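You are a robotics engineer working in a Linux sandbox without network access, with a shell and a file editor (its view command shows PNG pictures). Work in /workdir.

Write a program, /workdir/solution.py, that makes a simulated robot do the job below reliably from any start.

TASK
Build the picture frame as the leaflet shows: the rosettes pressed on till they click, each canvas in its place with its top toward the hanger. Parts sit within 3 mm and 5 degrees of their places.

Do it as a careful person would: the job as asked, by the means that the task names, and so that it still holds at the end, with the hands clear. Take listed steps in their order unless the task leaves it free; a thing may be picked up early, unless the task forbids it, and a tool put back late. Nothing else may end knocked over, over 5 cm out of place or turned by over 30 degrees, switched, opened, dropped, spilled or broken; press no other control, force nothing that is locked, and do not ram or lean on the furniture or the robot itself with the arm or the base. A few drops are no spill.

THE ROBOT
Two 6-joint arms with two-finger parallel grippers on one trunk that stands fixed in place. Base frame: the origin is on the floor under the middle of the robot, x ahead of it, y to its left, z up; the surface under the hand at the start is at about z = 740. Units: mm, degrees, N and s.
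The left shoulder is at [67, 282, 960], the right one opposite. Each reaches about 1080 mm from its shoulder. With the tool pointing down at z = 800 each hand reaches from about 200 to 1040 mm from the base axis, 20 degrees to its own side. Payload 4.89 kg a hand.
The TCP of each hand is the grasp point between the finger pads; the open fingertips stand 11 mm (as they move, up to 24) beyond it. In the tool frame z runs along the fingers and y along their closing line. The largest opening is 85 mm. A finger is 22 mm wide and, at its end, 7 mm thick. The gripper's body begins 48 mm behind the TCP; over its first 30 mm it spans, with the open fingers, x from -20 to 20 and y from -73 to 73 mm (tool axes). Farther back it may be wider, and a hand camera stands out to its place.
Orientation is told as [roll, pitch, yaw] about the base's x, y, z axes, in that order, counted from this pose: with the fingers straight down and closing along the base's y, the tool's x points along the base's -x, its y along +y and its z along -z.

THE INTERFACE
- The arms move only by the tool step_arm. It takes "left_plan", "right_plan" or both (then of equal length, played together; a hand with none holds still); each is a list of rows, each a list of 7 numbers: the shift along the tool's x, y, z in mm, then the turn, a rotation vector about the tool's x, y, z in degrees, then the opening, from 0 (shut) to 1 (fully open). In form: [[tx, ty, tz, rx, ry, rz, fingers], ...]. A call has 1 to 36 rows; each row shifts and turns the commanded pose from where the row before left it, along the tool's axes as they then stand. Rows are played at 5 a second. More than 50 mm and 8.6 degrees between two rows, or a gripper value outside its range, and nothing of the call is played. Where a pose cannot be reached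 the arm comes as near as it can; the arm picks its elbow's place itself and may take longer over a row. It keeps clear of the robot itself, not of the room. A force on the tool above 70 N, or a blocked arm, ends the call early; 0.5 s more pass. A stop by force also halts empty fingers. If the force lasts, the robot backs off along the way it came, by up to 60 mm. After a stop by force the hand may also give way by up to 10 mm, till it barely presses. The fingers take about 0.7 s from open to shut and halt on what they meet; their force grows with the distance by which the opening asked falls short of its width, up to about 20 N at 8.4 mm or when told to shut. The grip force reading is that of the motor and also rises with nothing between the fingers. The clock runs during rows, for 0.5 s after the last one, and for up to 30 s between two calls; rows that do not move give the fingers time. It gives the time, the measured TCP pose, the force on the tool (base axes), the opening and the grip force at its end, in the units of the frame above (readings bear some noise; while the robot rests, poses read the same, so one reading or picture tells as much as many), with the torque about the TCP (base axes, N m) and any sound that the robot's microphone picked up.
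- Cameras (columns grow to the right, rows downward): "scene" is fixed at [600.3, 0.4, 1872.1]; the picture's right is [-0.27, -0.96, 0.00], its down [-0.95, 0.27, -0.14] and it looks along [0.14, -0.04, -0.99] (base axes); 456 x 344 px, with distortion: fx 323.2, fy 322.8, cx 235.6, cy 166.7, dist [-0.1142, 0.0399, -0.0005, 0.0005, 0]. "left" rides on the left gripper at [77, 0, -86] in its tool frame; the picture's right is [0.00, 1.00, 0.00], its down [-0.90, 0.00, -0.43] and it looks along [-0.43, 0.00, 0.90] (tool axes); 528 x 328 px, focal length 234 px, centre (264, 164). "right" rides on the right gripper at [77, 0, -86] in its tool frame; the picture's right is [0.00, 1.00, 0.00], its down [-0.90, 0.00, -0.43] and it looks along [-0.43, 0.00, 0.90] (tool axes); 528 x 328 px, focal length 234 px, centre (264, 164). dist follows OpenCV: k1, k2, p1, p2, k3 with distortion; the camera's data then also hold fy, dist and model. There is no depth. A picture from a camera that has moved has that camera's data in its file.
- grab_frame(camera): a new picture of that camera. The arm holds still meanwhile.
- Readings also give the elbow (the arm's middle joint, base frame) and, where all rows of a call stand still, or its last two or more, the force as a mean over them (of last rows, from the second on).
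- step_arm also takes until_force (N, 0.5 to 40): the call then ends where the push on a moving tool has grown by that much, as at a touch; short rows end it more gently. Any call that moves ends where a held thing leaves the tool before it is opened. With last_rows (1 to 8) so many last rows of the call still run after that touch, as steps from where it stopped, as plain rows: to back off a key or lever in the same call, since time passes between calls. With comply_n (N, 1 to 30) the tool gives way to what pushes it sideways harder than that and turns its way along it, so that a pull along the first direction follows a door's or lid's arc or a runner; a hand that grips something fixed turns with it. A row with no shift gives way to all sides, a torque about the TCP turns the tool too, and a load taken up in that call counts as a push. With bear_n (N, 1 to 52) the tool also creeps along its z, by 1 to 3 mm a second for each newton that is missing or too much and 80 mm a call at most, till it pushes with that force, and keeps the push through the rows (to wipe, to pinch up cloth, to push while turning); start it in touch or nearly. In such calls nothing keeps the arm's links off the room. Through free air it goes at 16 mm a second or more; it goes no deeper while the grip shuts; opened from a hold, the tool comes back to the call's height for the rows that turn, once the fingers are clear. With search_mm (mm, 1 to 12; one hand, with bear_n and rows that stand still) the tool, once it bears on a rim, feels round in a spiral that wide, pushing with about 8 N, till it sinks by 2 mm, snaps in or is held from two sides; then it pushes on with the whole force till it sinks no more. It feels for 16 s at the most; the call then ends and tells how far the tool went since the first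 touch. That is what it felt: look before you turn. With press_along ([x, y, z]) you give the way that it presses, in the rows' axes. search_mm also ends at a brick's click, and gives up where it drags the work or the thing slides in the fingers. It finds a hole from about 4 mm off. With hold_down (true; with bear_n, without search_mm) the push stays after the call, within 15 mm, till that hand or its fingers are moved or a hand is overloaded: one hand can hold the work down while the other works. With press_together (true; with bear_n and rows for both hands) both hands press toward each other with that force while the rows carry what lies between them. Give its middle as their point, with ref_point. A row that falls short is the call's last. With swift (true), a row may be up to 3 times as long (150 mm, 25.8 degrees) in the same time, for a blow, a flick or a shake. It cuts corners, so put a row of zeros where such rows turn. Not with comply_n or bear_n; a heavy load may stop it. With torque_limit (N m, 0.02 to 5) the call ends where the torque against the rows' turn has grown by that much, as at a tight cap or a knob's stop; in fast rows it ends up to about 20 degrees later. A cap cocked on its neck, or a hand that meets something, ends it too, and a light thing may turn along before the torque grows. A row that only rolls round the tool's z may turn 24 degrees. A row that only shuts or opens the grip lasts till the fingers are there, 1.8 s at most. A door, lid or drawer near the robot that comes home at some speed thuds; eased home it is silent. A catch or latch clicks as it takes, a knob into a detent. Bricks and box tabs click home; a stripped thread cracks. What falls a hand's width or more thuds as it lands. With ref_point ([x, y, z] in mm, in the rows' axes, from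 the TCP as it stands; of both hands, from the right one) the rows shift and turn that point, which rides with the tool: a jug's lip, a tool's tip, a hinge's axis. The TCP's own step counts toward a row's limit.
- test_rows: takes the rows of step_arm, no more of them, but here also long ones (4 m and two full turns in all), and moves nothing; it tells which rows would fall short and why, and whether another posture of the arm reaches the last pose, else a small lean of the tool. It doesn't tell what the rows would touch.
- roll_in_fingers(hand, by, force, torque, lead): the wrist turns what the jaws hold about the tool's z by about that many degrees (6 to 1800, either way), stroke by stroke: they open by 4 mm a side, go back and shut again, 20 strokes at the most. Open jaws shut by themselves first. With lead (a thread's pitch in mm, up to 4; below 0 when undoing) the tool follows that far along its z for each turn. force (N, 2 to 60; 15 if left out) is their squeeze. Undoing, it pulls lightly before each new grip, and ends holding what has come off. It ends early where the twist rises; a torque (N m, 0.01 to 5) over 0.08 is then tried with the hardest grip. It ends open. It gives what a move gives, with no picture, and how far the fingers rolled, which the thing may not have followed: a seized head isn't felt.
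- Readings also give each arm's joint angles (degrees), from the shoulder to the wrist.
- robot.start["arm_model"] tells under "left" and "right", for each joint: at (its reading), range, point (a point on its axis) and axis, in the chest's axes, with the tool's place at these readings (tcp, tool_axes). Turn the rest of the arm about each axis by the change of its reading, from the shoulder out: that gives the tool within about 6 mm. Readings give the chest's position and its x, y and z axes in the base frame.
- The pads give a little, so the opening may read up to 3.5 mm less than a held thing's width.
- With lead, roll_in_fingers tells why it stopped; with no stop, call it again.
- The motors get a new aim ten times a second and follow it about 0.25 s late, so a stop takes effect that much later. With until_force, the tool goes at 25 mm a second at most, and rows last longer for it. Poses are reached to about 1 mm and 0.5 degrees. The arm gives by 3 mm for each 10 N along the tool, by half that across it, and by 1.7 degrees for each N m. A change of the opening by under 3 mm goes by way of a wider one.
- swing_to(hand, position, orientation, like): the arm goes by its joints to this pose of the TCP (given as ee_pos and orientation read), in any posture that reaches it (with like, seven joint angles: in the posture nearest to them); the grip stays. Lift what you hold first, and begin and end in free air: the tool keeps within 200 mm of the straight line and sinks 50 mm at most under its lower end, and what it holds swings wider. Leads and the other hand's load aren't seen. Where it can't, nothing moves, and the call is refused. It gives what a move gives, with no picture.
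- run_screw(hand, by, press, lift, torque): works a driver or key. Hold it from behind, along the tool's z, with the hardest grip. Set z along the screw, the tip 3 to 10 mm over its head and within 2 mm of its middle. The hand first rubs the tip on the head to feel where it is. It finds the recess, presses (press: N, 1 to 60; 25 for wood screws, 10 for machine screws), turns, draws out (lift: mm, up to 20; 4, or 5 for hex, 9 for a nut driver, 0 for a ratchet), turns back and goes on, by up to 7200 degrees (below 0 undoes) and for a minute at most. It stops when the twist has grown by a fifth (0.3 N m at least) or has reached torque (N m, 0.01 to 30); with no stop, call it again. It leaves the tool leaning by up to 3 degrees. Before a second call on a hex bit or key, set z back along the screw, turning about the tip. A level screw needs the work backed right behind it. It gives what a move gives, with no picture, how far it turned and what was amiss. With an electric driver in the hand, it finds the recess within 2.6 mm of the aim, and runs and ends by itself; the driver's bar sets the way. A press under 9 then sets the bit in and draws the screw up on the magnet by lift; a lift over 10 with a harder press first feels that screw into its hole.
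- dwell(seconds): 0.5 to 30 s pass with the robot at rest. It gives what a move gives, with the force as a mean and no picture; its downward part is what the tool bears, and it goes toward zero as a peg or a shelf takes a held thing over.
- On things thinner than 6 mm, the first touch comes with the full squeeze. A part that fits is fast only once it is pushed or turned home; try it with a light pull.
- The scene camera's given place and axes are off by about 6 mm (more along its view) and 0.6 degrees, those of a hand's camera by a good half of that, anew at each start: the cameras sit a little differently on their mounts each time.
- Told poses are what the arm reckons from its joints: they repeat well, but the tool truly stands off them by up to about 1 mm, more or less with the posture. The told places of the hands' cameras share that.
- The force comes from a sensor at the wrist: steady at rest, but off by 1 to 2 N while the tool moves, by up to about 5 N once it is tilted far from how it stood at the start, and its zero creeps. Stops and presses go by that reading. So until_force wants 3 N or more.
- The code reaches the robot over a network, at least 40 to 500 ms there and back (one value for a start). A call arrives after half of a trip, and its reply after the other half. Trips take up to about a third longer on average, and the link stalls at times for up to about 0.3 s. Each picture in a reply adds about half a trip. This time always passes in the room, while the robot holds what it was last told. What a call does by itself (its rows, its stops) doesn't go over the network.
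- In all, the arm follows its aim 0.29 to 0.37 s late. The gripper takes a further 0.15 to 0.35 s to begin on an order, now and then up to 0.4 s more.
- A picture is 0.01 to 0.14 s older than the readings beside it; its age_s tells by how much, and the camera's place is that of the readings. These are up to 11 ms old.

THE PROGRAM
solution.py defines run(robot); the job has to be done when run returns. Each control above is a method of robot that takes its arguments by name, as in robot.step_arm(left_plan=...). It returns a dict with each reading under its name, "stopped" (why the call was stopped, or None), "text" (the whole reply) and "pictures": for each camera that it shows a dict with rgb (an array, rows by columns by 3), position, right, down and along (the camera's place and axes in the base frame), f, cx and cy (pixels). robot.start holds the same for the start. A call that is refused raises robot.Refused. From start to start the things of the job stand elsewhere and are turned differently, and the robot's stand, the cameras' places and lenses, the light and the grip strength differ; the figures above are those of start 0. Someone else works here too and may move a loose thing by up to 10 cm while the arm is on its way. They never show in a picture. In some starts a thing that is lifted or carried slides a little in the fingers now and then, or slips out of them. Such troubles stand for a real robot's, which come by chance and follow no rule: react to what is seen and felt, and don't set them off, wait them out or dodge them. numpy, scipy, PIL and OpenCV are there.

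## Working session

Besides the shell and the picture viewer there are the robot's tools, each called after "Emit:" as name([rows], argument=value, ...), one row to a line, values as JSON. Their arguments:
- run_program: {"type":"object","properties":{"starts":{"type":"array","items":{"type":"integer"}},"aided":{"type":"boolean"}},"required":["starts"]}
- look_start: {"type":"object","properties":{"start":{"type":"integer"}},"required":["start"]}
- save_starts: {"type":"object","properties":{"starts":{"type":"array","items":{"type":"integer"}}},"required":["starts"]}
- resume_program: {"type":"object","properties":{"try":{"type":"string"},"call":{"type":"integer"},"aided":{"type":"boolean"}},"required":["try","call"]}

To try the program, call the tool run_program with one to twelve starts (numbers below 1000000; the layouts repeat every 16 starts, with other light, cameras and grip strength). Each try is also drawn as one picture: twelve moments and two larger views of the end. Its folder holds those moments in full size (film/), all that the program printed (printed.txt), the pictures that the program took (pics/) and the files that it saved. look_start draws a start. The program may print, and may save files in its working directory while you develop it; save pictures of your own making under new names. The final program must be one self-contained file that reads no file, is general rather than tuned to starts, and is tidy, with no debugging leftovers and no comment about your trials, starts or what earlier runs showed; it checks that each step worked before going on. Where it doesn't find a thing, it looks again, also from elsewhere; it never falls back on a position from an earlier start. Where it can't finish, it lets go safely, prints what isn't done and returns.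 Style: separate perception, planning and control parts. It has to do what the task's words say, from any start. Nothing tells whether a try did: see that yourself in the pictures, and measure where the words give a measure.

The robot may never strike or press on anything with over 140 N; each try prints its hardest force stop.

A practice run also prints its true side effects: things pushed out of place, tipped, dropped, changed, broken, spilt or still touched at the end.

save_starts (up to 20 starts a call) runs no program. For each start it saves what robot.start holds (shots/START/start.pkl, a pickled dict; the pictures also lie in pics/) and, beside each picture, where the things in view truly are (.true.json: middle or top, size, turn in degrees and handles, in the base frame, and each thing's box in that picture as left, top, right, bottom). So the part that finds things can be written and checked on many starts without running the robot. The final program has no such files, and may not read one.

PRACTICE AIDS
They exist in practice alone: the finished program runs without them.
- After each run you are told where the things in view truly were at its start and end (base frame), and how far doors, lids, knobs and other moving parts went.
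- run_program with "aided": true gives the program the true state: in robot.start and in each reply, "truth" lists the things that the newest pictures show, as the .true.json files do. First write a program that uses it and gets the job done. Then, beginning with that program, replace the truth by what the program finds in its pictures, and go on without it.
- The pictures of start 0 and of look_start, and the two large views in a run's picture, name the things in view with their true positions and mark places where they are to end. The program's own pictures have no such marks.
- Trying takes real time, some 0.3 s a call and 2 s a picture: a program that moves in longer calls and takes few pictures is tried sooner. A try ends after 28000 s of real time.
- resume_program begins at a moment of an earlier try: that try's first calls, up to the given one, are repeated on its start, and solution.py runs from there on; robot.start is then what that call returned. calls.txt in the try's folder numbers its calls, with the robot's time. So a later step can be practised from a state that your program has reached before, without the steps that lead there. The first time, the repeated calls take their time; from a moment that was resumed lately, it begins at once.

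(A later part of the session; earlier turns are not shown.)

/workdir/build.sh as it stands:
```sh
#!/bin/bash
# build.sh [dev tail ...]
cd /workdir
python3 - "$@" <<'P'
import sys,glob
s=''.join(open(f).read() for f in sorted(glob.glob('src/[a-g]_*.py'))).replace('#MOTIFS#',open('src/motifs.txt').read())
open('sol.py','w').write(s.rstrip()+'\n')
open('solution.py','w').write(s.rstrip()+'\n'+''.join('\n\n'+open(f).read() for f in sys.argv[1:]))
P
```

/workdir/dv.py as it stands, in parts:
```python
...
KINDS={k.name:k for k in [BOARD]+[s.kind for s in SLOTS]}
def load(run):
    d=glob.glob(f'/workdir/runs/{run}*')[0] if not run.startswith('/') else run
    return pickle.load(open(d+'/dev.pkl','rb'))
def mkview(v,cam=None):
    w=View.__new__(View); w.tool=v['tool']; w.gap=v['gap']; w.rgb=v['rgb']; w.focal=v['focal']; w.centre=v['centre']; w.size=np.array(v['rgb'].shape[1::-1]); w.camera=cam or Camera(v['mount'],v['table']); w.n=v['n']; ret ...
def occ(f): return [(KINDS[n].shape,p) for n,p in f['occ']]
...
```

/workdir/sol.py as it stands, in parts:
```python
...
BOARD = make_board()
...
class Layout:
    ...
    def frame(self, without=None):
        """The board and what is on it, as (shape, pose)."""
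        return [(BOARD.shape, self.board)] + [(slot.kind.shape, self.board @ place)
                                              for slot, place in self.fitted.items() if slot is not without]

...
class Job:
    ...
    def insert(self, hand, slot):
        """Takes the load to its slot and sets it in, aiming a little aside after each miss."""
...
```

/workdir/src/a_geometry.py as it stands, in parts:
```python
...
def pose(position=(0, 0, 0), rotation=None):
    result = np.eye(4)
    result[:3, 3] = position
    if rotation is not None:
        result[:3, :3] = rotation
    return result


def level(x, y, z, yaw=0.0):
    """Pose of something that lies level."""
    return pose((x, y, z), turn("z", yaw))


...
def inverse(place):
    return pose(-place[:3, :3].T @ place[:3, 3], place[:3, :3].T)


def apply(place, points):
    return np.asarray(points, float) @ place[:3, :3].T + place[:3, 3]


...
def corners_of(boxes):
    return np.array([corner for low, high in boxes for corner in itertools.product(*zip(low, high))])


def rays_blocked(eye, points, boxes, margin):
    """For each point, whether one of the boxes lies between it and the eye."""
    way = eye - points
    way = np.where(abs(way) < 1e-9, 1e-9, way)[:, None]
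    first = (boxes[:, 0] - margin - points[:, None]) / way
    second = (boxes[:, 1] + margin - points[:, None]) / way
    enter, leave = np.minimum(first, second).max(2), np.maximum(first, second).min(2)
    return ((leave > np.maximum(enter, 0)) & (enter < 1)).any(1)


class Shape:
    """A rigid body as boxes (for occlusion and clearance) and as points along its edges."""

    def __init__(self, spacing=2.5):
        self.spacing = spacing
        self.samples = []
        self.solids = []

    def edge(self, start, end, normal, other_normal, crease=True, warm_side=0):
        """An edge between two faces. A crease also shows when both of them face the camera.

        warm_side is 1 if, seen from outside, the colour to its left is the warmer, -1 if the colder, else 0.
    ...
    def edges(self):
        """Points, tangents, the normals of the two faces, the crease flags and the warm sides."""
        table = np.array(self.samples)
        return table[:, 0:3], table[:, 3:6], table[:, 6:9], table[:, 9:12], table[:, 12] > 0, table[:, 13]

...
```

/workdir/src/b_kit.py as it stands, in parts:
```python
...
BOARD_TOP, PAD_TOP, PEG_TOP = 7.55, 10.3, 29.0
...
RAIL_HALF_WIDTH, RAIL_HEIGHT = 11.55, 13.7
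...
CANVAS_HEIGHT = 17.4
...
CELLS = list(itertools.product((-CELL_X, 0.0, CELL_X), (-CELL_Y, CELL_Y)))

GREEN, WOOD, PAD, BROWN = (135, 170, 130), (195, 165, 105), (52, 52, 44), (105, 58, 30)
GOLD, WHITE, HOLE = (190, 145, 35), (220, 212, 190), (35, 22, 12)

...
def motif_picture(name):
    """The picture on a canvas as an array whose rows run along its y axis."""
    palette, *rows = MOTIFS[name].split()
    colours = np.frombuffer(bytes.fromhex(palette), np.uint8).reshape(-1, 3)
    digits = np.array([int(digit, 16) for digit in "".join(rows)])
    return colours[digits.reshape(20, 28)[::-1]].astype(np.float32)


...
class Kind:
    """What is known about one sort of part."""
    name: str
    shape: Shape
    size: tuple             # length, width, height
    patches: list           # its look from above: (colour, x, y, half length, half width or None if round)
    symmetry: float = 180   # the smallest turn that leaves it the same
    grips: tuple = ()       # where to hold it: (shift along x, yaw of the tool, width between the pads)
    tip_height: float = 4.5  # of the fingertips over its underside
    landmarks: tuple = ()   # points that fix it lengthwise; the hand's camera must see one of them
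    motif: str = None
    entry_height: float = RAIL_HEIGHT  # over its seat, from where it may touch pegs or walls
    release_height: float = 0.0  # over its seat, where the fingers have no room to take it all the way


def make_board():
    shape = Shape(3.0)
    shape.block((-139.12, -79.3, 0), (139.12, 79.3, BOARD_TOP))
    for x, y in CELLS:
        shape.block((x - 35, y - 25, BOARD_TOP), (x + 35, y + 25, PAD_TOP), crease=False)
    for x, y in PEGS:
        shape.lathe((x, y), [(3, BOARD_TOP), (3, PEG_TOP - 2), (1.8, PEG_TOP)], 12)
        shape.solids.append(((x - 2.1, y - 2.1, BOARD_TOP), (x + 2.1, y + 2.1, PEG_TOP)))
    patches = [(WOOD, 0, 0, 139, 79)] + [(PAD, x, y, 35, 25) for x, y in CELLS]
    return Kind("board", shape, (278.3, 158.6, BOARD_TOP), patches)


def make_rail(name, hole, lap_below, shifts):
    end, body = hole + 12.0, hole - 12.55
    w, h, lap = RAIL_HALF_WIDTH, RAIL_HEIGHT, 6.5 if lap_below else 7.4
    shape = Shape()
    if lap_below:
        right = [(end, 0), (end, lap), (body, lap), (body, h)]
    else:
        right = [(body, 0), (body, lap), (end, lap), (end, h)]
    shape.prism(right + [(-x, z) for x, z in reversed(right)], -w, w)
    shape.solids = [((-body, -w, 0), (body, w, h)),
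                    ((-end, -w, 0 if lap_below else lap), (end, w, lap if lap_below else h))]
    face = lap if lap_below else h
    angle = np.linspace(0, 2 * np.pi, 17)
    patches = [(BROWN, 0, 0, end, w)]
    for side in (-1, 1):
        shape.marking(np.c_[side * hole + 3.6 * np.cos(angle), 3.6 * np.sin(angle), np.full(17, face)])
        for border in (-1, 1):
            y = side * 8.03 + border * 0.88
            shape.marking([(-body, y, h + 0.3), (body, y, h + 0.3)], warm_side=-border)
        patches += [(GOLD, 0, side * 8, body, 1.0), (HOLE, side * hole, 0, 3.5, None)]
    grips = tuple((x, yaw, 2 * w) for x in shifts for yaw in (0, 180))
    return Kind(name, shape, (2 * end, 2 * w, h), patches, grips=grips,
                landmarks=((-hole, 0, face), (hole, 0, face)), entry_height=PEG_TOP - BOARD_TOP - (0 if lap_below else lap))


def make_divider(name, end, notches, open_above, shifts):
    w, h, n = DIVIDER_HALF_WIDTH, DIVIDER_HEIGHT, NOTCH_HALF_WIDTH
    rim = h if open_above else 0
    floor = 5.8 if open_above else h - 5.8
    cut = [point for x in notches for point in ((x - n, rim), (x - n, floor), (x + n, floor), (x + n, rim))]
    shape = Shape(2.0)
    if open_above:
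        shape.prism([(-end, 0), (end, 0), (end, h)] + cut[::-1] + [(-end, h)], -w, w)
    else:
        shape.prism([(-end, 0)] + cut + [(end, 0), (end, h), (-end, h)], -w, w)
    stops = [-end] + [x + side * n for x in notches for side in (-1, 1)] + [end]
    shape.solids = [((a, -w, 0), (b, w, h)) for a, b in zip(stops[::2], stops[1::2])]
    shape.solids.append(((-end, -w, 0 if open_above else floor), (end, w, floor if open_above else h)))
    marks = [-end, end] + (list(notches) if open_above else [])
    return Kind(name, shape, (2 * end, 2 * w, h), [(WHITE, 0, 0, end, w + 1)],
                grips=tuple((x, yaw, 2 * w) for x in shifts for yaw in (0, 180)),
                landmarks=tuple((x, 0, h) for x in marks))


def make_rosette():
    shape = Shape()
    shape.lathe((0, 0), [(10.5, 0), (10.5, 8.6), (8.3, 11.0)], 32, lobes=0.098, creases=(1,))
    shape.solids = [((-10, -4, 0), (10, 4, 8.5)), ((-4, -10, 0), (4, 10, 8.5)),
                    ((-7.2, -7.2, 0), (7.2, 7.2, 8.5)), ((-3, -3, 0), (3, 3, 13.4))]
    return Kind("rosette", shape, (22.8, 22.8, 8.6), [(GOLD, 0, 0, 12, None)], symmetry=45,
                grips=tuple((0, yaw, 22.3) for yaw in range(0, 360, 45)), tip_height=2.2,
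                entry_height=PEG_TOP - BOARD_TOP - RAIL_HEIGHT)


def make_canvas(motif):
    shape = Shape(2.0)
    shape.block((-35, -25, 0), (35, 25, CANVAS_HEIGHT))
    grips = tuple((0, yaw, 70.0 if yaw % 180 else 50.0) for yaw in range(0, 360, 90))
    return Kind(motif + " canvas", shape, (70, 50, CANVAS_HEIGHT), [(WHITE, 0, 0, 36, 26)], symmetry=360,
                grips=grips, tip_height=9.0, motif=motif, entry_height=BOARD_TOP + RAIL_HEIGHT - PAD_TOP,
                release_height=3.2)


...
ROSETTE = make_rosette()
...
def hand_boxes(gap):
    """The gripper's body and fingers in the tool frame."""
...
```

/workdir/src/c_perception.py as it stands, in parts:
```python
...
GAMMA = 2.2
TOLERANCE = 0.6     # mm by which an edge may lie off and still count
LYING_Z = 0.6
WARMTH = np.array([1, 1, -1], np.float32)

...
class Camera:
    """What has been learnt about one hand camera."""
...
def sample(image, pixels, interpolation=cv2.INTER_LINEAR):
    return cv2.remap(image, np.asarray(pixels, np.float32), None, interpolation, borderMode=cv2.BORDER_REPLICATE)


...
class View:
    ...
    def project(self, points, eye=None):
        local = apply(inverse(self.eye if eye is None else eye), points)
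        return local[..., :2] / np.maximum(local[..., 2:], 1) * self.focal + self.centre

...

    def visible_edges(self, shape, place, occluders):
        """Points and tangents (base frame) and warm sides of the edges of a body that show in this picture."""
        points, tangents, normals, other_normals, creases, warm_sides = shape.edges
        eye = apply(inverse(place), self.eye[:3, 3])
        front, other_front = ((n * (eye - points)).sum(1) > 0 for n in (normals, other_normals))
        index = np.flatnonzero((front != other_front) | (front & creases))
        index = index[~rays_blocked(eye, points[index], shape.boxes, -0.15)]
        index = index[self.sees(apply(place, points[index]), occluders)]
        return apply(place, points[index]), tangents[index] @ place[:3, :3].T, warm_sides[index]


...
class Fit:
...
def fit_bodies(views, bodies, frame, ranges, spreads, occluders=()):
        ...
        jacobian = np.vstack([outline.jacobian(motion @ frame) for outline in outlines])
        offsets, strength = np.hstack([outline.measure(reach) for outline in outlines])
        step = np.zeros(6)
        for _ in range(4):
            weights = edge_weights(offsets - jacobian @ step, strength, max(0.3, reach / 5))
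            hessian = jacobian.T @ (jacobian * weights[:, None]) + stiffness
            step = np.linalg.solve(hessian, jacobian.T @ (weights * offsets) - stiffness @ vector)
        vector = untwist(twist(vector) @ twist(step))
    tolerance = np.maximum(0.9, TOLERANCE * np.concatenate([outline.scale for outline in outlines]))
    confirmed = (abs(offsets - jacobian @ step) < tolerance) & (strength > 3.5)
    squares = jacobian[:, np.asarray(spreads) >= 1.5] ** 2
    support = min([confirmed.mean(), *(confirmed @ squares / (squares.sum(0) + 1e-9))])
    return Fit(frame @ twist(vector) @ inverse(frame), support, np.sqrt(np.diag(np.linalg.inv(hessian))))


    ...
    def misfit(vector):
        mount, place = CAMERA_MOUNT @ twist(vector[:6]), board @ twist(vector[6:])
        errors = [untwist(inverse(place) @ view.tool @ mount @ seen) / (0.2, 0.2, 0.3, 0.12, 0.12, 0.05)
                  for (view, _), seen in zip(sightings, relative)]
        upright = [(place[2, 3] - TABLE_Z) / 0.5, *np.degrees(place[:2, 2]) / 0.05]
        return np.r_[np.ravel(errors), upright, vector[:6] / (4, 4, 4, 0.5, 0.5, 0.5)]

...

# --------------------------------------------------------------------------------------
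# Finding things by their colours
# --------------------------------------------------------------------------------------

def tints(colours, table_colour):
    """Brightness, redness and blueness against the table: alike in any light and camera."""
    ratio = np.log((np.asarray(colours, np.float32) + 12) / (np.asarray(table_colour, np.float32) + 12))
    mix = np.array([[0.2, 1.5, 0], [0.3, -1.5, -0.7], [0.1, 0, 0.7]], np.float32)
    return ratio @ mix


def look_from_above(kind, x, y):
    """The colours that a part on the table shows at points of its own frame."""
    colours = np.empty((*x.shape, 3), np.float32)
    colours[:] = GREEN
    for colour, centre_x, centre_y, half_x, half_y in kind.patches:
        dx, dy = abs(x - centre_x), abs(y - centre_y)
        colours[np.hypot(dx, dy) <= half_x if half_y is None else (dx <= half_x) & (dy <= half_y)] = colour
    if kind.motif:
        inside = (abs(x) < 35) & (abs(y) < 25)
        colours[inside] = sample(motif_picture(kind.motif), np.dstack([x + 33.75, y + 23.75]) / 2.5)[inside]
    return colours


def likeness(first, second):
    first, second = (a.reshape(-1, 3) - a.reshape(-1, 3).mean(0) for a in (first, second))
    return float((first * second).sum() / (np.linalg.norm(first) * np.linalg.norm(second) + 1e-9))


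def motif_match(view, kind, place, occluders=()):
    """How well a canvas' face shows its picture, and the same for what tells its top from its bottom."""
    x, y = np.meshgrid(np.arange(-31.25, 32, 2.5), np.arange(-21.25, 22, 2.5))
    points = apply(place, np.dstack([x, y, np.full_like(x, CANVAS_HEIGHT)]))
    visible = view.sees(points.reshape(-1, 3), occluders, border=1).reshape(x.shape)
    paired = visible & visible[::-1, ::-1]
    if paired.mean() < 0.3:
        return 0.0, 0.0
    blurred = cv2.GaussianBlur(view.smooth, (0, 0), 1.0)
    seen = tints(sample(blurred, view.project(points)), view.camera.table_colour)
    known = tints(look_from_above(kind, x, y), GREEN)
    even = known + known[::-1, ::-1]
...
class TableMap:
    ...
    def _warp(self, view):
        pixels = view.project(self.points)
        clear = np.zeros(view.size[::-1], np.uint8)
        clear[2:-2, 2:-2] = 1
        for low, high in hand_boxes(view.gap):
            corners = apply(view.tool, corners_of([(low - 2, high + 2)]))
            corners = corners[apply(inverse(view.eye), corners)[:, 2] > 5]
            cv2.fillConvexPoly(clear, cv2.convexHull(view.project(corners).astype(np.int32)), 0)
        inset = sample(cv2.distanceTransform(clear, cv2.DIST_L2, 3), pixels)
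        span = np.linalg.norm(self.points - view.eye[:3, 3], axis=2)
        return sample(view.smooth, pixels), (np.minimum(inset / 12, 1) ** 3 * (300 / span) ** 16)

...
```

View /workdir/tmp/a.png

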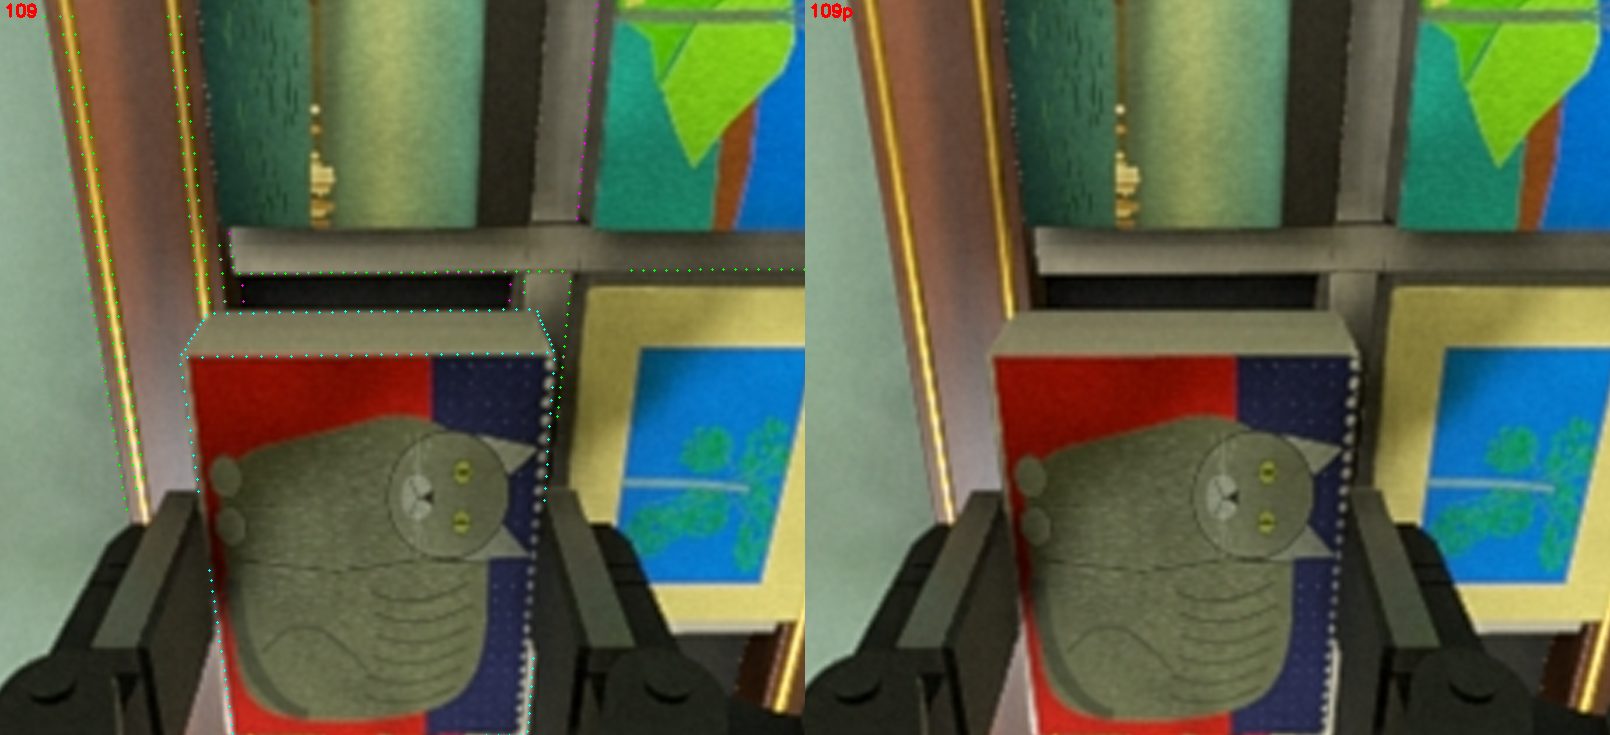

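```bash
cd /workdir && python3 - <<'E'
p='src/a_geometry.py'; s=open(p).read()
a=s.index("def rays_blocked("); b=s.index("class Shape:")
s=s[:a]+'''def first_hits(origins, ways, boxes, margin=0.0):
    """For each ray, after how many times its way it meets the first of the boxes; infinite if never."""
    ways = np.where(abs(ways) < 1e-9, 1e-9, ways)[:, None]
    first = (boxes[:, 0] - margin - origins[..., None, :]) / ways
    second = (boxes[:, 1] + margin - origins[..., None, :]) / ways
    enter, leave = np.minimum(first, second).max(2), np.maximum(first, second).min(2)
    return np.where(leave > np.maximum(enter, 0), enter, np.inf).min(1)


def rays_blocked(eye, points, boxes, margin):
    """For each point, whether one of the boxes lies between it and the eye."""
    return first_hits(points, eye - points, boxes, margin) < 1


'''+s[b:]
s=s.replace('''    """A rigid body as boxes (for occlusion and clearance) and as points along its edges."""
''','''    """A rigid body as boxes (for occlusion and clearance), as points along its edges and as patches of colour."""
''').replace('''        self.solids = []

    def edge''','''        self.solids = []
        self.patches = []       # from above: (colour, x, y, half length, half width or None if round)
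        self.picture = None     # on its top, with pixels of 2.5 mm

    def edge''')
open(p,'w').write(s)

p='src/b_kit.py'; s=open(p).read()
s=s.replace('''    patches: list           # its look from above: (colour, x, y, half length, half width or None if round)
''','')
s=s.replace('''    release_height: float = 0.0  # over its seat, where the fingers have no room to take it all the way
''','''    release_height: float = 0.0  # over its seat, where the fingers have no room to take it all the way
    mounted: tuple = ()     # (shape, pose) of what has been fitted to it
''')
s=s.replace('''    patches = [(WOOD, 0, 0, 139, 79)] + [(PAD, x, y, 35, 25) for x, y in CELLS]
    return Kind("board", shape, (278.3, 158.6, BOARD_TOP), patches)''','''    shape.patches = [(WOOD, 0, 0, 139.12, 79.3)] + [(PAD, x, y, 35, 25) for x, y in CELLS]
    return Kind("board", shape, (278.3, 158.6, BOARD_TOP))''')
s=s.replace("    patches = [(BROWN, 0, 0, end, w)]","    shape.patches = [(BROWN, 0, 0, end, w)]").replace("        patches += [(GOLD","        shape.patches += [(GOLD")
s=s.replace('''    return Kind(name, shape, (2 * end, 2 * w, h), patches, grips=grips,
                landmarks=((-hole, 0, face), (hole, 0, face)), entry_height=PEG_TOP - BOARD_TOP - (0 if lap_below else lap))''','''    return Kind(name, shape, (2 * end, 2 * w, h), grips=grips, landmarks=((-hole, 0, face), (hole, 0, face)),
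                entry_height=PEG_TOP - BOARD_TOP - (0 if lap_below else lap))''')
s=s.replace('''    return Kind(name, shape, (2 * end, 2 * w, h), [(WHITE, 0, 0, end, w + 1)],
                grips=tuple((x, yaw, 2 * w) for x in shifts for yaw in (0, 180)),
                landmarks=tuple((x, 0, h) for x in marks))''','''    shape.patches = [(WHITE, 0, 0, end, w + 1)]
    grips = tuple((x, yaw, 2 * w) for x in shifts for yaw in (0, 180))
    return Kind(name, shape, (2 * end, 2 * w, h), grips=grips, landmarks=tuple((x, 0, h) for x in marks))''')
s=s.replace('''    return Kind("rosette", shape, (22.8, 22.8, 8.6), [(GOLD, 0, 0, 12, None)], symmetry=45,''','''    shape.patches = [(GOLD, 0, 0, 12, None)]
    return Kind("rosette", shape, (22.8, 22.8, 8.6), symmetry=45,''')
s=s.replace('''    grips = tuple((0, yaw, 70.0 if yaw % 180 else 50.0) for yaw in range(0, 360, 90))
    return Kind(motif + " canvas", shape, (70, 50, CANVAS_HEIGHT), [(WHITE, 0, 0, 36, 26)], symmetry=360,
                grips=grips, tip_height=9.0, motif=motif, entry_height=BOARD_TOP + RAIL_HEIGHT - PAD_TOP,
                release_height=3.2)''','''    shape.patches, shape.picture = [(WHITE, 0, 0, 36, 26)], motif_picture(motif)
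    grips = tuple((0, yaw, 70.0 if yaw % 180 else 50.0) for yaw in range(0, 360, 90))
    return Kind(motif + " canvas", shape, (70, 50, CANVAS_HEIGHT), symmetry=360, grips=grips, tip_height=9.0,
                motif=motif, entry_height=BOARD_TOP + RAIL_HEIGHT - PAD_TOP, release_height=3.2)''')
open(p,'w').write(s)

p='src/c_perception.py'; s=open(p).read()
s=s.replace("TOLERANCE = 0.6     # mm by which an edge may lie off and still count\nLYING_Z = 0.6\n","EDGE_TOLERANCE = 0.6    # by how many mm an edge may lie off and still count\n").replace("0.9, TOLERANCE *","0.9, EDGE_TOLERANCE *").replace("LYING_Z","0.6")
a=s.index("def look_from_above("); b=s.index("def likeness(")
s=s[:a]+'''def paint(colours, shape, x, y):
    """Paints in the colours that a shape shows from above at points of its own frame."""
    for colour, centre_x, centre_y, half_x, half_y in shape.patches:
        dx, dy = abs(x - centre_x), abs(y - centre_y)
        colours[np.hypot(dx, dy) <= half_x if half_y is None else (dx <= half_x) & (dy <= half_y)] = colour
    if shape.picture is not None:
        inside = (abs(x) < 34.9) & (abs(y) < 24.9)
        colours[inside] = sample(shape.picture, np.dstack([x + 33.75, y + 23.75]) / 2.5)[inside]


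def look_from_above(kind, x, y):
    """The colours that a part on the table shows at a grid of points of its own frame."""
    colours = np.full((*x.shape, 3), GREEN, np.float32)
    for shape, place in ((kind.shape, pose()), *kind.mounted):
        local = apply(inverse(place), np.dstack([x, y, np.zeros_like(x)]))
        paint(colours, shape, local[..., 0], local[..., 1])
    return colours


'''+s[b:]
# hand mask moves into View
a=s.index("        clear = np.zeros(view.size[::-1], np.uint8)\n"); b=s.index("        inset = sample(")
s=s[:a]+s[b:]
s=s.replace("sample(cv2.distanceTransform(clear, cv2.DIST_L2, 3), pixels)","sample(cv2.distanceTransform(view.free_pixels(), cv2.DIST_L2, 3), pixels)")
s=s.replace('''    def visible_edges(self''','''    def free_pixels(self):
        """A mask of the picture without its rim and without the hand."""
        free = np.zeros(self.size[::-1], np.uint8)
        free[2:-2, 2:-2] = 1
        for low, high in hand_boxes(self.gap):
            corners = apply(self.tool, corners_of([(low - 2, high + 2)]))
            corners = corners[apply(inverse(self.eye), corners)[:, 2] > 5]
            cv2.fillConvexPoly(free, cv2.convexHull(self.project(corners).astype(np.int32)), 0)
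        return free

    def visible_edges(self''')
s+='''

# --------------------------------------------------------------------------------------
# Finding a part in any pose, also on top of others
# --------------------------------------------------------------------------------------

def colour_misfit(seen, expected):
    """From 0 for like tints to 1 for quite unlike ones. Light and shade count for less."""
    squares = (seen - expected) ** 2 @ np.array([0.4, 1, 1], np.float32)
    return squares / (squares + 0.09)


@cache
def probes_of(kind):
    """Points of a part that show a known tint from every side, and those tints."""
    length, width, height = kind.size
    if kind.motif:
        x, y = np.meshgrid(np.linspace(-31, 31, 10), np.linspace(-21, 21, 7))
        blurred = cv2.GaussianBlur(kind.shape.picture, (0, 0), 0.8)
        colours = sample(blurred, np.dstack([x + 33.75, y + 23.75]) / 2.5).reshape(-1, 3)
        return np.c_[x.ravel(), y.ravel(), np.full(x.size, height)], tints(colours, GREEN)
    axes = [np.linspace(-half + 1.5, half - 1.5, count)
            for half, count in ((length / 2, 5 if kind is ROSETTE else 14), (width / 2, 5 if kind is ROSETTE else 3))]
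    points = np.array(list(itertools.product(*axes, (1.5, height - 1.5))))
    boxes = kind.shape.boxes
    points = points[((points[:, None] > boxes[:, 0]) & (points[:, None] < boxes[:, 1])).all(2).any(1)]
    return points, tints([kind.shape.patches[0][0]] * len(points), GREEN)


class Surprise:
    """One view at half its size, set against what the table with some known bodies should look like."""

    def __init__(self, view, bodies):
        self.view = view
        self.free = view.free_pixels()[::2, ::2]
        self.seen = tints(cv2.pyrDown(view.smooth), view.camera.table_colour)
        expected, self.depth = self._render(bodies)
        self.misfit = colour_misfit(self.seen, tints(cv2.GaussianBlur(expected, (0, 0), 0.6), GREEN))

    def _render(self, bodies):
        view, size = self.view, self.free.shape
        pixels = 2 * np.indices(size)[::-1].reshape(2, -1).T
        rays = np.c_[(pixels - view.centre) / view.focal, np.ones(len(pixels))]
        colours, depth = np.full((*size, 3), GREEN, np.float32), np.full(size, np.inf)
        for shape, place in bodies:
            eye = inverse(place) @ view.eye
            ways = rays @ eye[:3, :3].T
            aimed = np.isfinite(first_hits(eye[:3, 3], ways, shape.corners[None, [0, -1]]))
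            hits = np.full(len(rays), np.inf)
            hits[aimed] = first_hits(eye[:3, 3], ways[aimed], shape.boxes)
            nearest = hits.reshape(size) < depth
            depth[nearest] = hits.reshape(size)[nearest]
            points = 0.999 * (eye[:3, 3] + np.minimum(hits, 1e4)[:, None] * ways).reshape(*size, 3)
            paint(colours, shape, np.where(nearest, points[..., 0], 1e4), points[..., 1])
        return colours, depth

    def locate(self, points):
        """The pixels of points, and whether the points would show there."""
        local = apply(inverse(self.view.eye), points)
        pixels = np.rint((local[..., :2] / np.maximum(local[..., 2:], 1) * self.view.focal + self.view.centre) / 2)
        index = tuple(np.clip(pixels[..., 1 - i], 0, self.free.shape[i] - 1).astype(int) for i in (0, 1))
        return index, (self.free[index] > 0) & (local[..., 2] < self.depth[index] + 2)

    def gains(self, points, colours):
        """How much better these tints at these points explain the picture, and which of the points show."""
        index, shown = self.locate(points)
        return (self.misfit[index] - colour_misfit(self.seen[index], colours)) * shown, shown


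def presence(surprises, kind, place):
    """From -1 to 1: whether the colours speak for a part at that pose. It is 0 if too little of it would show."""
    points, colours = probes_of(kind)
    gains, shown = np.hstack([surprise.gains(apply(place, points), colours) for surprise in surprises])
    return gains.sum() / shown.sum() if shown.sum() >= len(points) / 5 else 0.0
'''
open(p,'w').write(s)
E
./build.sh src/dev.py
cat > tmp/s4.py <<'E'
import sys,glob,pickle,time
sys.path.insert(0,'/workdir')
from dv import *
rng=np.random.default_rng(0); R={}
for d in sorted(glob.glob('/workdir/runs/01[1-9]_*/dev.pkl')):
    D=pickle.load(open(d,'rb'))
    for v in D['views'][24:]:
        fs=[f for f in v['fits'] if f['what'] in('lying','fitted')]
        if len(fs)!=1 or v['tool'][2,3]>850 or fs[0]['support']<0.28: continue
        f=fs[0]; k=KINDS[f['kind']]
        if f['what']=='lying' and f['support']>0.65 and rng.random()<0.6: continue
        w=mkview(v); S=[Surprise(w,occ(f))]
        wrong=f['after']@level(0,(k.size[1]+8)*rng.choice([-1,1]),0,0)
        R.setdefault((f['what'],k.name),[]).append((presence(S,k,f['after']),presence(S,k,wrong),d[14:25]+':'+str(v['n'])))
for k,r in sorted(R.items()):
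    p=sorted(r); n=sorted(x[1] for x in r)
    print(k,len(r),'pos',[round(x[0],2) for x in p[:5]],'med',round(p[len(p)//2][0],2),p[0][2],'neg',np.round(n[::-1][:3],2),'med',round(n[len(n)//2],2))
print(time.process_time())
E
python3 tmp/s4.py | sed 's/np.float..(\([-0-9.]*\))/\1/g'
```

```text
('fitted', 'cat canvas') 8 pos [0.29, 0.29, 0.31, 0.33, 0.35] med 0.35 012_start24:87 neg [-0.3  -0.35 -0.36] med -0.38
('fitted', 'harbour canvas') 7 pos [0.46, 0.48, 0.52, 0.53, 0.53] med 0.53 012_start31:143 neg [-0.36 -0.39 -0.44] med -0.45
('fitted', 'hill canvas') 8 pos [0.36, 0.44, 0.49, 0.57, 0.57] med 0.57 012_start22:90 neg [-0.73 -0.73 -0.74] med -0.77
('fitted', 'long divider') 9 pos [0.24, 0.31, 0.36, 0.36, 0.36] med 0.36 011_start9/:66 neg [-0.48 -0.56 -0.57] med -0.62
('fitted', 'long rail') 22 pos [-0.27, -0.27, -0.26, -0.24, -0.22] med -0.13 012_start24:28 neg [-0.37 -0.59 -0.69] med -0.77
('fitted', 'palm canvas') 8 pos [0.33, 0.39, 0.4, 0.43, 0.44] med 0.44 012_start19:101 neg [-0.49 -0.54 -0.55] med -0.57
('fitted', 'poppy canvas') 8 pos [0.42, 0.45, 0.46, 0.47, 0.5] med 0.5 012_start20:109 neg [-0.45 -0.48 -0.5 ] med -0.5
('fitted', 'rosette') 44 pos [0.39, 0.4, 0.42, 0.43, 0.44] med 0.5 012_start31:94 neg [-0.02 -0.04 -0.07] med -0.41
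('fitted', 'short divider') 16 pos [0.19, 0.22, 0.22, 0.23, 0.24] med 0.27 012_start17:94 neg [-0.59 -0.6  -0.61] med -0.67
('fitted', 'short rail') 22 pos [0.02, 0.03, 0.05, 0.06, 0.07] med 0.11 011_start0/:45 neg [-0.54 -0.56 -0.58] med -0.68
('fitted', 'sunflower canvas') 7 pos [0.4, 0.47, 0.48, 0.48, 0.49] med 0.48 012_start31:138 neg [-0.46 -0.51 -0.51] med -0.51
('lying', 'cat canvas') 11 pos [0.27, 0.29, 0.31, 0.32, 0.34] med 0.35 012_start22:92 neg [-0.39 -0.54 -0.54] med -0.56
('lying', 'harbour canvas') 6 pos [0.34, 0.36, 0.37, 0.38, 0.41] med 0.38 012_start24:93 neg [ 0.01 -0.22 -0.27] med -0.27
('lying', 'hill canvas') 5 pos [0.37, 0.4, 0.42, 0.46, 0.5] med 0.42 012_start17:96 neg [-0.78 -0.84 -0.87] med -0.87
('lying', 'long divider') 26 pos [0.04, 0.09, 0.16, 0.18, 0.19] med 0.31 011_start0/:63 neg [-0.26 -0.46 -0.5 ] med -0.57
('lying', 'long rail') 25 pos [0.08, 0.11, 0.11, 0.16, 0.17] med 0.26 012_start31:30 neg [-0.59 -0.64 -0.66] med -0.82
('lying', 'palm canvas') 11 pos [0.31, 0.33, 0.33, 0.37, 0.37] med 0.37 012_start17:111 neg [-0.42 -0.54 -0.55] med -0.68
('lying', 'poppy canvas') 9 pos [0.35, 0.37, 0.39, 0.4, 0.41] med 0.41 012_start19:103 neg [-0.62 -0.63 -0.64] med -0.65
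('lying', 'rosette') 47 pos [0.31, 0.32, 0.42, 0.42, 0.42] med 0.55 012_start17:59 neg [ 0.   -0.48 -0.57] med -0.85
('lying', 'short divider') 18 pos [0.04, 0.16, 0.18, 0.21, 0.22] med 0.32 012_start22:75 neg [ 0.    0.   -0.51] med -0.59
('lying', 'short rail') 27 pos [0.07, 0.08, 0.11, 0.11, 0.13] med 0.31 012_start20:43 neg [-0.57 -0.68 -0.74] med -0.86
('lying', 'sunflower canvas') 14 pos [0.33, 0.35, 0.37, 0.37, 0.37] med 0.39 012_start20:114 neg [-0.22 -0.36 -0.47] med -0.61
38.924587208
```

```bash
cd /workdir && cat > tmp/s5.py <<'E'
import sys,glob,pickle,time
sys.path.insert(0,'/workdir')
from dv import *
np.set_printoptions(precision=2,suppress=True,linewidth=200)
rng=np.random.default_rng(0); R={}
def add(k,S,pts):
    i,s=S.locate(pts); R.setdefault(k,[]).append(S.seen[i][s])
for d in sorted(glob.glob('/workdir/runs/01[1-9]_*/dev.pkl')):
    D=pickle.load(open(d,'rb'))
    for v in D['views'][8:24:3]:
        w=mkview(v); w.camera=Camera(*[D['states'][min(D['states'])]['cams'][v['hand']][i] for i in (0,2)]); B=D['states'][min(D['states'])]['board']
        S=Surprise(w,[(BOARD.shape,B)])
        add('wood',S,apply(B,[(x,y,BOARD_TOP) for x in range(-110,111,10) for y in (-68,68)])); add('pad',S,apply(B,[(x+a,y+b,PAD_TOP) for x,y in CELLS for a in (-20,0,20) for b in (-12,12)]))
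    for v in D['views'][24:]:
        fs=[f for f in v['fits'] if f['what'] in('lying','fitted')]
        if len(fs)!=1 or fs[0]['support']<0.6: continue
        f=fs[0]; k=KINDS[f['kind']]
        if k.motif or rng.random()<.5: continue
        w=mkview(v); S=Surprise(w,occ(f)); add((f['what'],k.name),S,apply(f['after'],probes_of(k)[0]))
        if f['what']=='lying': add('table',S,apply(f['after']@level(0,25,0),probes_of(k)[0]*(1,1,0)))
mix=np.array([[0.2, 1.5, 0], [0.3, -1.5, -0.7], [0.1, 0, 0.7]])
for k,r in sorted(R.items(),key=str):
    r=np.vstack(r); m=np.median(r,0); print(k,len(r),m,np.percentile(r,15,0),np.percentile(r,85,0),(np.exp(m@np.linalg.inv(mix))*(np.array(GREEN)+12)-12).round())
for n in 'WOOD PAD BROWN GOLD WHITE'.split(): print(n,globals()[n],tints(globals()[n],GREEN))
E
python3 tmp/s5.py
```

```text
pad 1999 [-0.55  0.25  0.04] [-0.6   0.23  0.01] [-0.46  0.26  0.05] [54. 57. 44.]
table 4601 [-0.11  0.01 -0.01] [-0.29 -0.01 -0.04] [-0.01  0.05  0.02] [111. 139. 104.]
wood 2328 [ 0.05  0.42 -0.12] [-0.01  0.38 -0.15] [ 0.11  0.47 -0.08] [185. 172. 109.]
('fitted', 'long divider') 435 [0.11 0.29 0.06] [-0.    0.26 -0.03] [0.19 0.31 0.1 ] [185. 189. 158.]
('fitted', 'long rail') 451 [-0.34  0.7  -0.22] [-0.5   0.59 -0.4 ] [-0.18  0.78 -0.07] [107.  80.  41.]
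('fitted', 'rosette') 654 [-0.25  0.63 -0.7 ] [-0.36  0.52 -0.83] [-0.13  0.7  -0.54] [140. 112.  23.]
('fitted', 'short divider') 675 [0.04 0.3  0.  ] [-0.04  0.27 -0.04] [0.09 0.31 0.03] [168. 170. 131.]
('fitted', 'short rail') 695 [-0.44  0.76 -0.3 ] [-0.55  0.63 -0.48] [-0.31  0.9  -0.17] [94. 67. 28.]
('lying', 'long divider') 1319 [0.11 0.28 0.06] [-0.07  0.24 -0.02] [0.18 0.3  0.09] [185. 190. 159.]
('lying', 'long rail') 1387 [-0.32  0.71 -0.22] [-0.48  0.58 -0.39] [-0.15  0.82 -0.07] [112.  83.  42.]
('lying', 'rosette') 1456 [-0.23  0.59 -0.71] [-0.35  0.44 -0.81] [-0.11  0.66 -0.51] [143. 118.  25.]
('lying', 'short divider') 1463 [0.11 0.29 0.04] [0.01 0.25 0.  ] [0.17 0.3  0.07] [185. 190. 155.]
('lying', 'short rail') 1789 [-0.36  0.71 -0.24] [-0.49  0.56 -0.44] [-0.19  0.9  -0.11] [106.  79.  38.]
WOOD (195, 165, 105) [ 0.04  0.56 -0.12]
PAD (52, 52, 44) [-0.57  0.32  0.08]
BROWN (105, 58, 30) [-0.45  1.09 -0.18]
GOLD (190, 145, 35) [-0.09  0.7  -0.67]
WHITE (220, 212, 190) [0.19 0.37 0.1 ]
```

```bash
cd /workdir && python3 - <<'E'
p='src/b_kit.py'; s=open(p).read()
s=s.replace('''GREEN, WOOD, PAD, BROWN = (135, 170, 130), (195, 165, 105), (52, 52, 44), (105, 58, 30)
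GOLD, WHITE, HOLE = (190, 145, 35), (220, 212, 190), (35, 22, 12)''','''GREEN, WOOD, PAD, BROWN = (135, 170, 130), (187, 171, 109), (53, 56, 44), (105, 72, 39)
GOLD, WHITE, HOLE = (155, 124, 28), (194, 196, 164), (35, 22, 12)''')
open(p,'w').write(s)
E
./build.sh src/dev.py; python3 tmp/s4.py | sed 's/np.float..(\([-0-9.]*\))/\1/g' | grep -v canvas; cat tmp/t1.py
```

```text
('fitted', 'long divider') 9 pos [0.2, 0.27, 0.29, 0.33, 0.33] med 0.33 011_start9/:66 neg [-0.51 -0.57 -0.57] med -0.64
('fitted', 'long rail') 22 pos [0.09, 0.12, 0.14, 0.15, 0.19] med 0.26 012_start24:28 neg [-0.25 -0.49 -0.64] med -0.72
('fitted', 'rosette') 44 pos [0.4, 0.4, 0.42, 0.43, 0.43] med 0.54 011_start15:51 neg [-0.18 -0.25 -0.29] med -0.61
('fitted', 'short divider') 16 pos [0.16, 0.18, 0.19, 0.19, 0.2] med 0.24 012_start17:94 neg [-0.59 -0.62 -0.62] med -0.67
('fitted', 'short rail') 22 pos [0.29, 0.3, 0.31, 0.31, 0.32] med 0.35 011_start0/:45 neg [-0.51 -0.52 -0.52] med -0.59
('lying', 'long divider') 26 pos [0.18, 0.25, 0.31, 0.32, 0.32] med 0.42 011_start0/:63 neg [-0.21 -0.38 -0.41] med -0.47
('lying', 'long rail') 25 pos [0.34, 0.38, 0.4, 0.46, 0.47] med 0.54 012_start31:30 neg [-0.55 -0.59 -0.6 ] med -0.77
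('lying', 'rosette') 47 pos [0.42, 0.45, 0.51, 0.51, 0.52] med 0.65 012_start22:61 neg [ 0.   -0.47 -0.56] med -0.84
('lying', 'short divider') 18 pos [0.2, 0.29, 0.34, 0.35, 0.37] med 0.44 012_start22:75 neg [ 0.    0.   -0.43] med -0.49
('lying', 'short rail') 27 pos [0.25, 0.29, 0.35, 0.35, 0.37] med 0.53 012_start20:43 neg [-0.52 -0.64 -0.69] med -0.81
36.44894623
import sys,glob,pickle,time,json; sys.path.insert(0,'.')
from sol import *
np.set_printoptions(precision=2,suppress=True,linewidth=200)
print(CAMERA_MOUNT[:3,:3].round(3).tolist())
def load(f,cams):
    d=pickle.load(open(f,'rb')); h=f.split('/')[-1].split('_')[0]; r=d['read']
    return View(d['pic'],cams[h],r[h+'_ee_pos'],r[h+'_finger_gap'])
ims=[]
for s in (1,5,15):
    cams={h:Camera(CAMERA_MOUNT) for h in ('left','right')}
    V=[load(f,cams) for f in sorted(glob.glob(f'runs/005_start{s}/*_s?.pkl'))]
    t=time.time(); m=TableMap(V); b=detect(m,V,{BOARD:1},[])[0]; print('board',b.place[:3,3],yaw_of(b.place),b.score,time.time()-t)
    B=b.place; allc=[]
    for h in cams:
        C=[load(f,cams) for f in sorted(glob.glob(f'runs/005_start{s}/{h}_c?.pkl'))]; allc+=C
        t=time.time(); r=calibrate(C,B); print(h,None if r is None else (r[:3,3],yaw_of(r)),untwist(inverse(CAMERA_MOUNT)@cams[h].mount),cams[h].bleed,time.time()-t); B=r
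    print('hanger',hanger_side(V,B),hanger_side(allc,B),yaw_of(B))
    t=time.time(); m=TableMap(V)
    want={k:sum(s.kind is k for s in SLOTS) for k in {s.kind for s in SLOTS}}
    P=detect(m,V,want,[Part(BOARD,B)]); print(time.time()-t)
    T=[t for c in ('scene','left','right') for t in json.load(open(f'shots/{s}/pics/000_{c}.true.json'))['things']]
    im=np.clip(m.image*[120,120,120]+128,0,255).astype('u1')[...,[2,0,1]].copy(); im[~m.top]//=2; o=[]
    for p in P:
        t=min(T,key=lambda t:np.hypot(*(p.place[:2,3]-t['centre'][:2])))
        o.append(f"{p.kind.name[:9]} {p.score:.2f} d={np.hypot(*(p.place[:2,3]-t['centre'][:2])):.1f} {wrap(yaw_of(p.place)-t['yaw'],p.kind.symmetry):.0f}")
        cv2.polylines(im,[cv2.convexHull(((apply(p.place,p.kind.shape.corners)[:,:2]-m.low)/2).astype('i4'))],True,(255,0,255))
    print('; '.join(o)); ims.append(im)
cv2.imwrite('tmp/a.png',np.hstack(ims))
```

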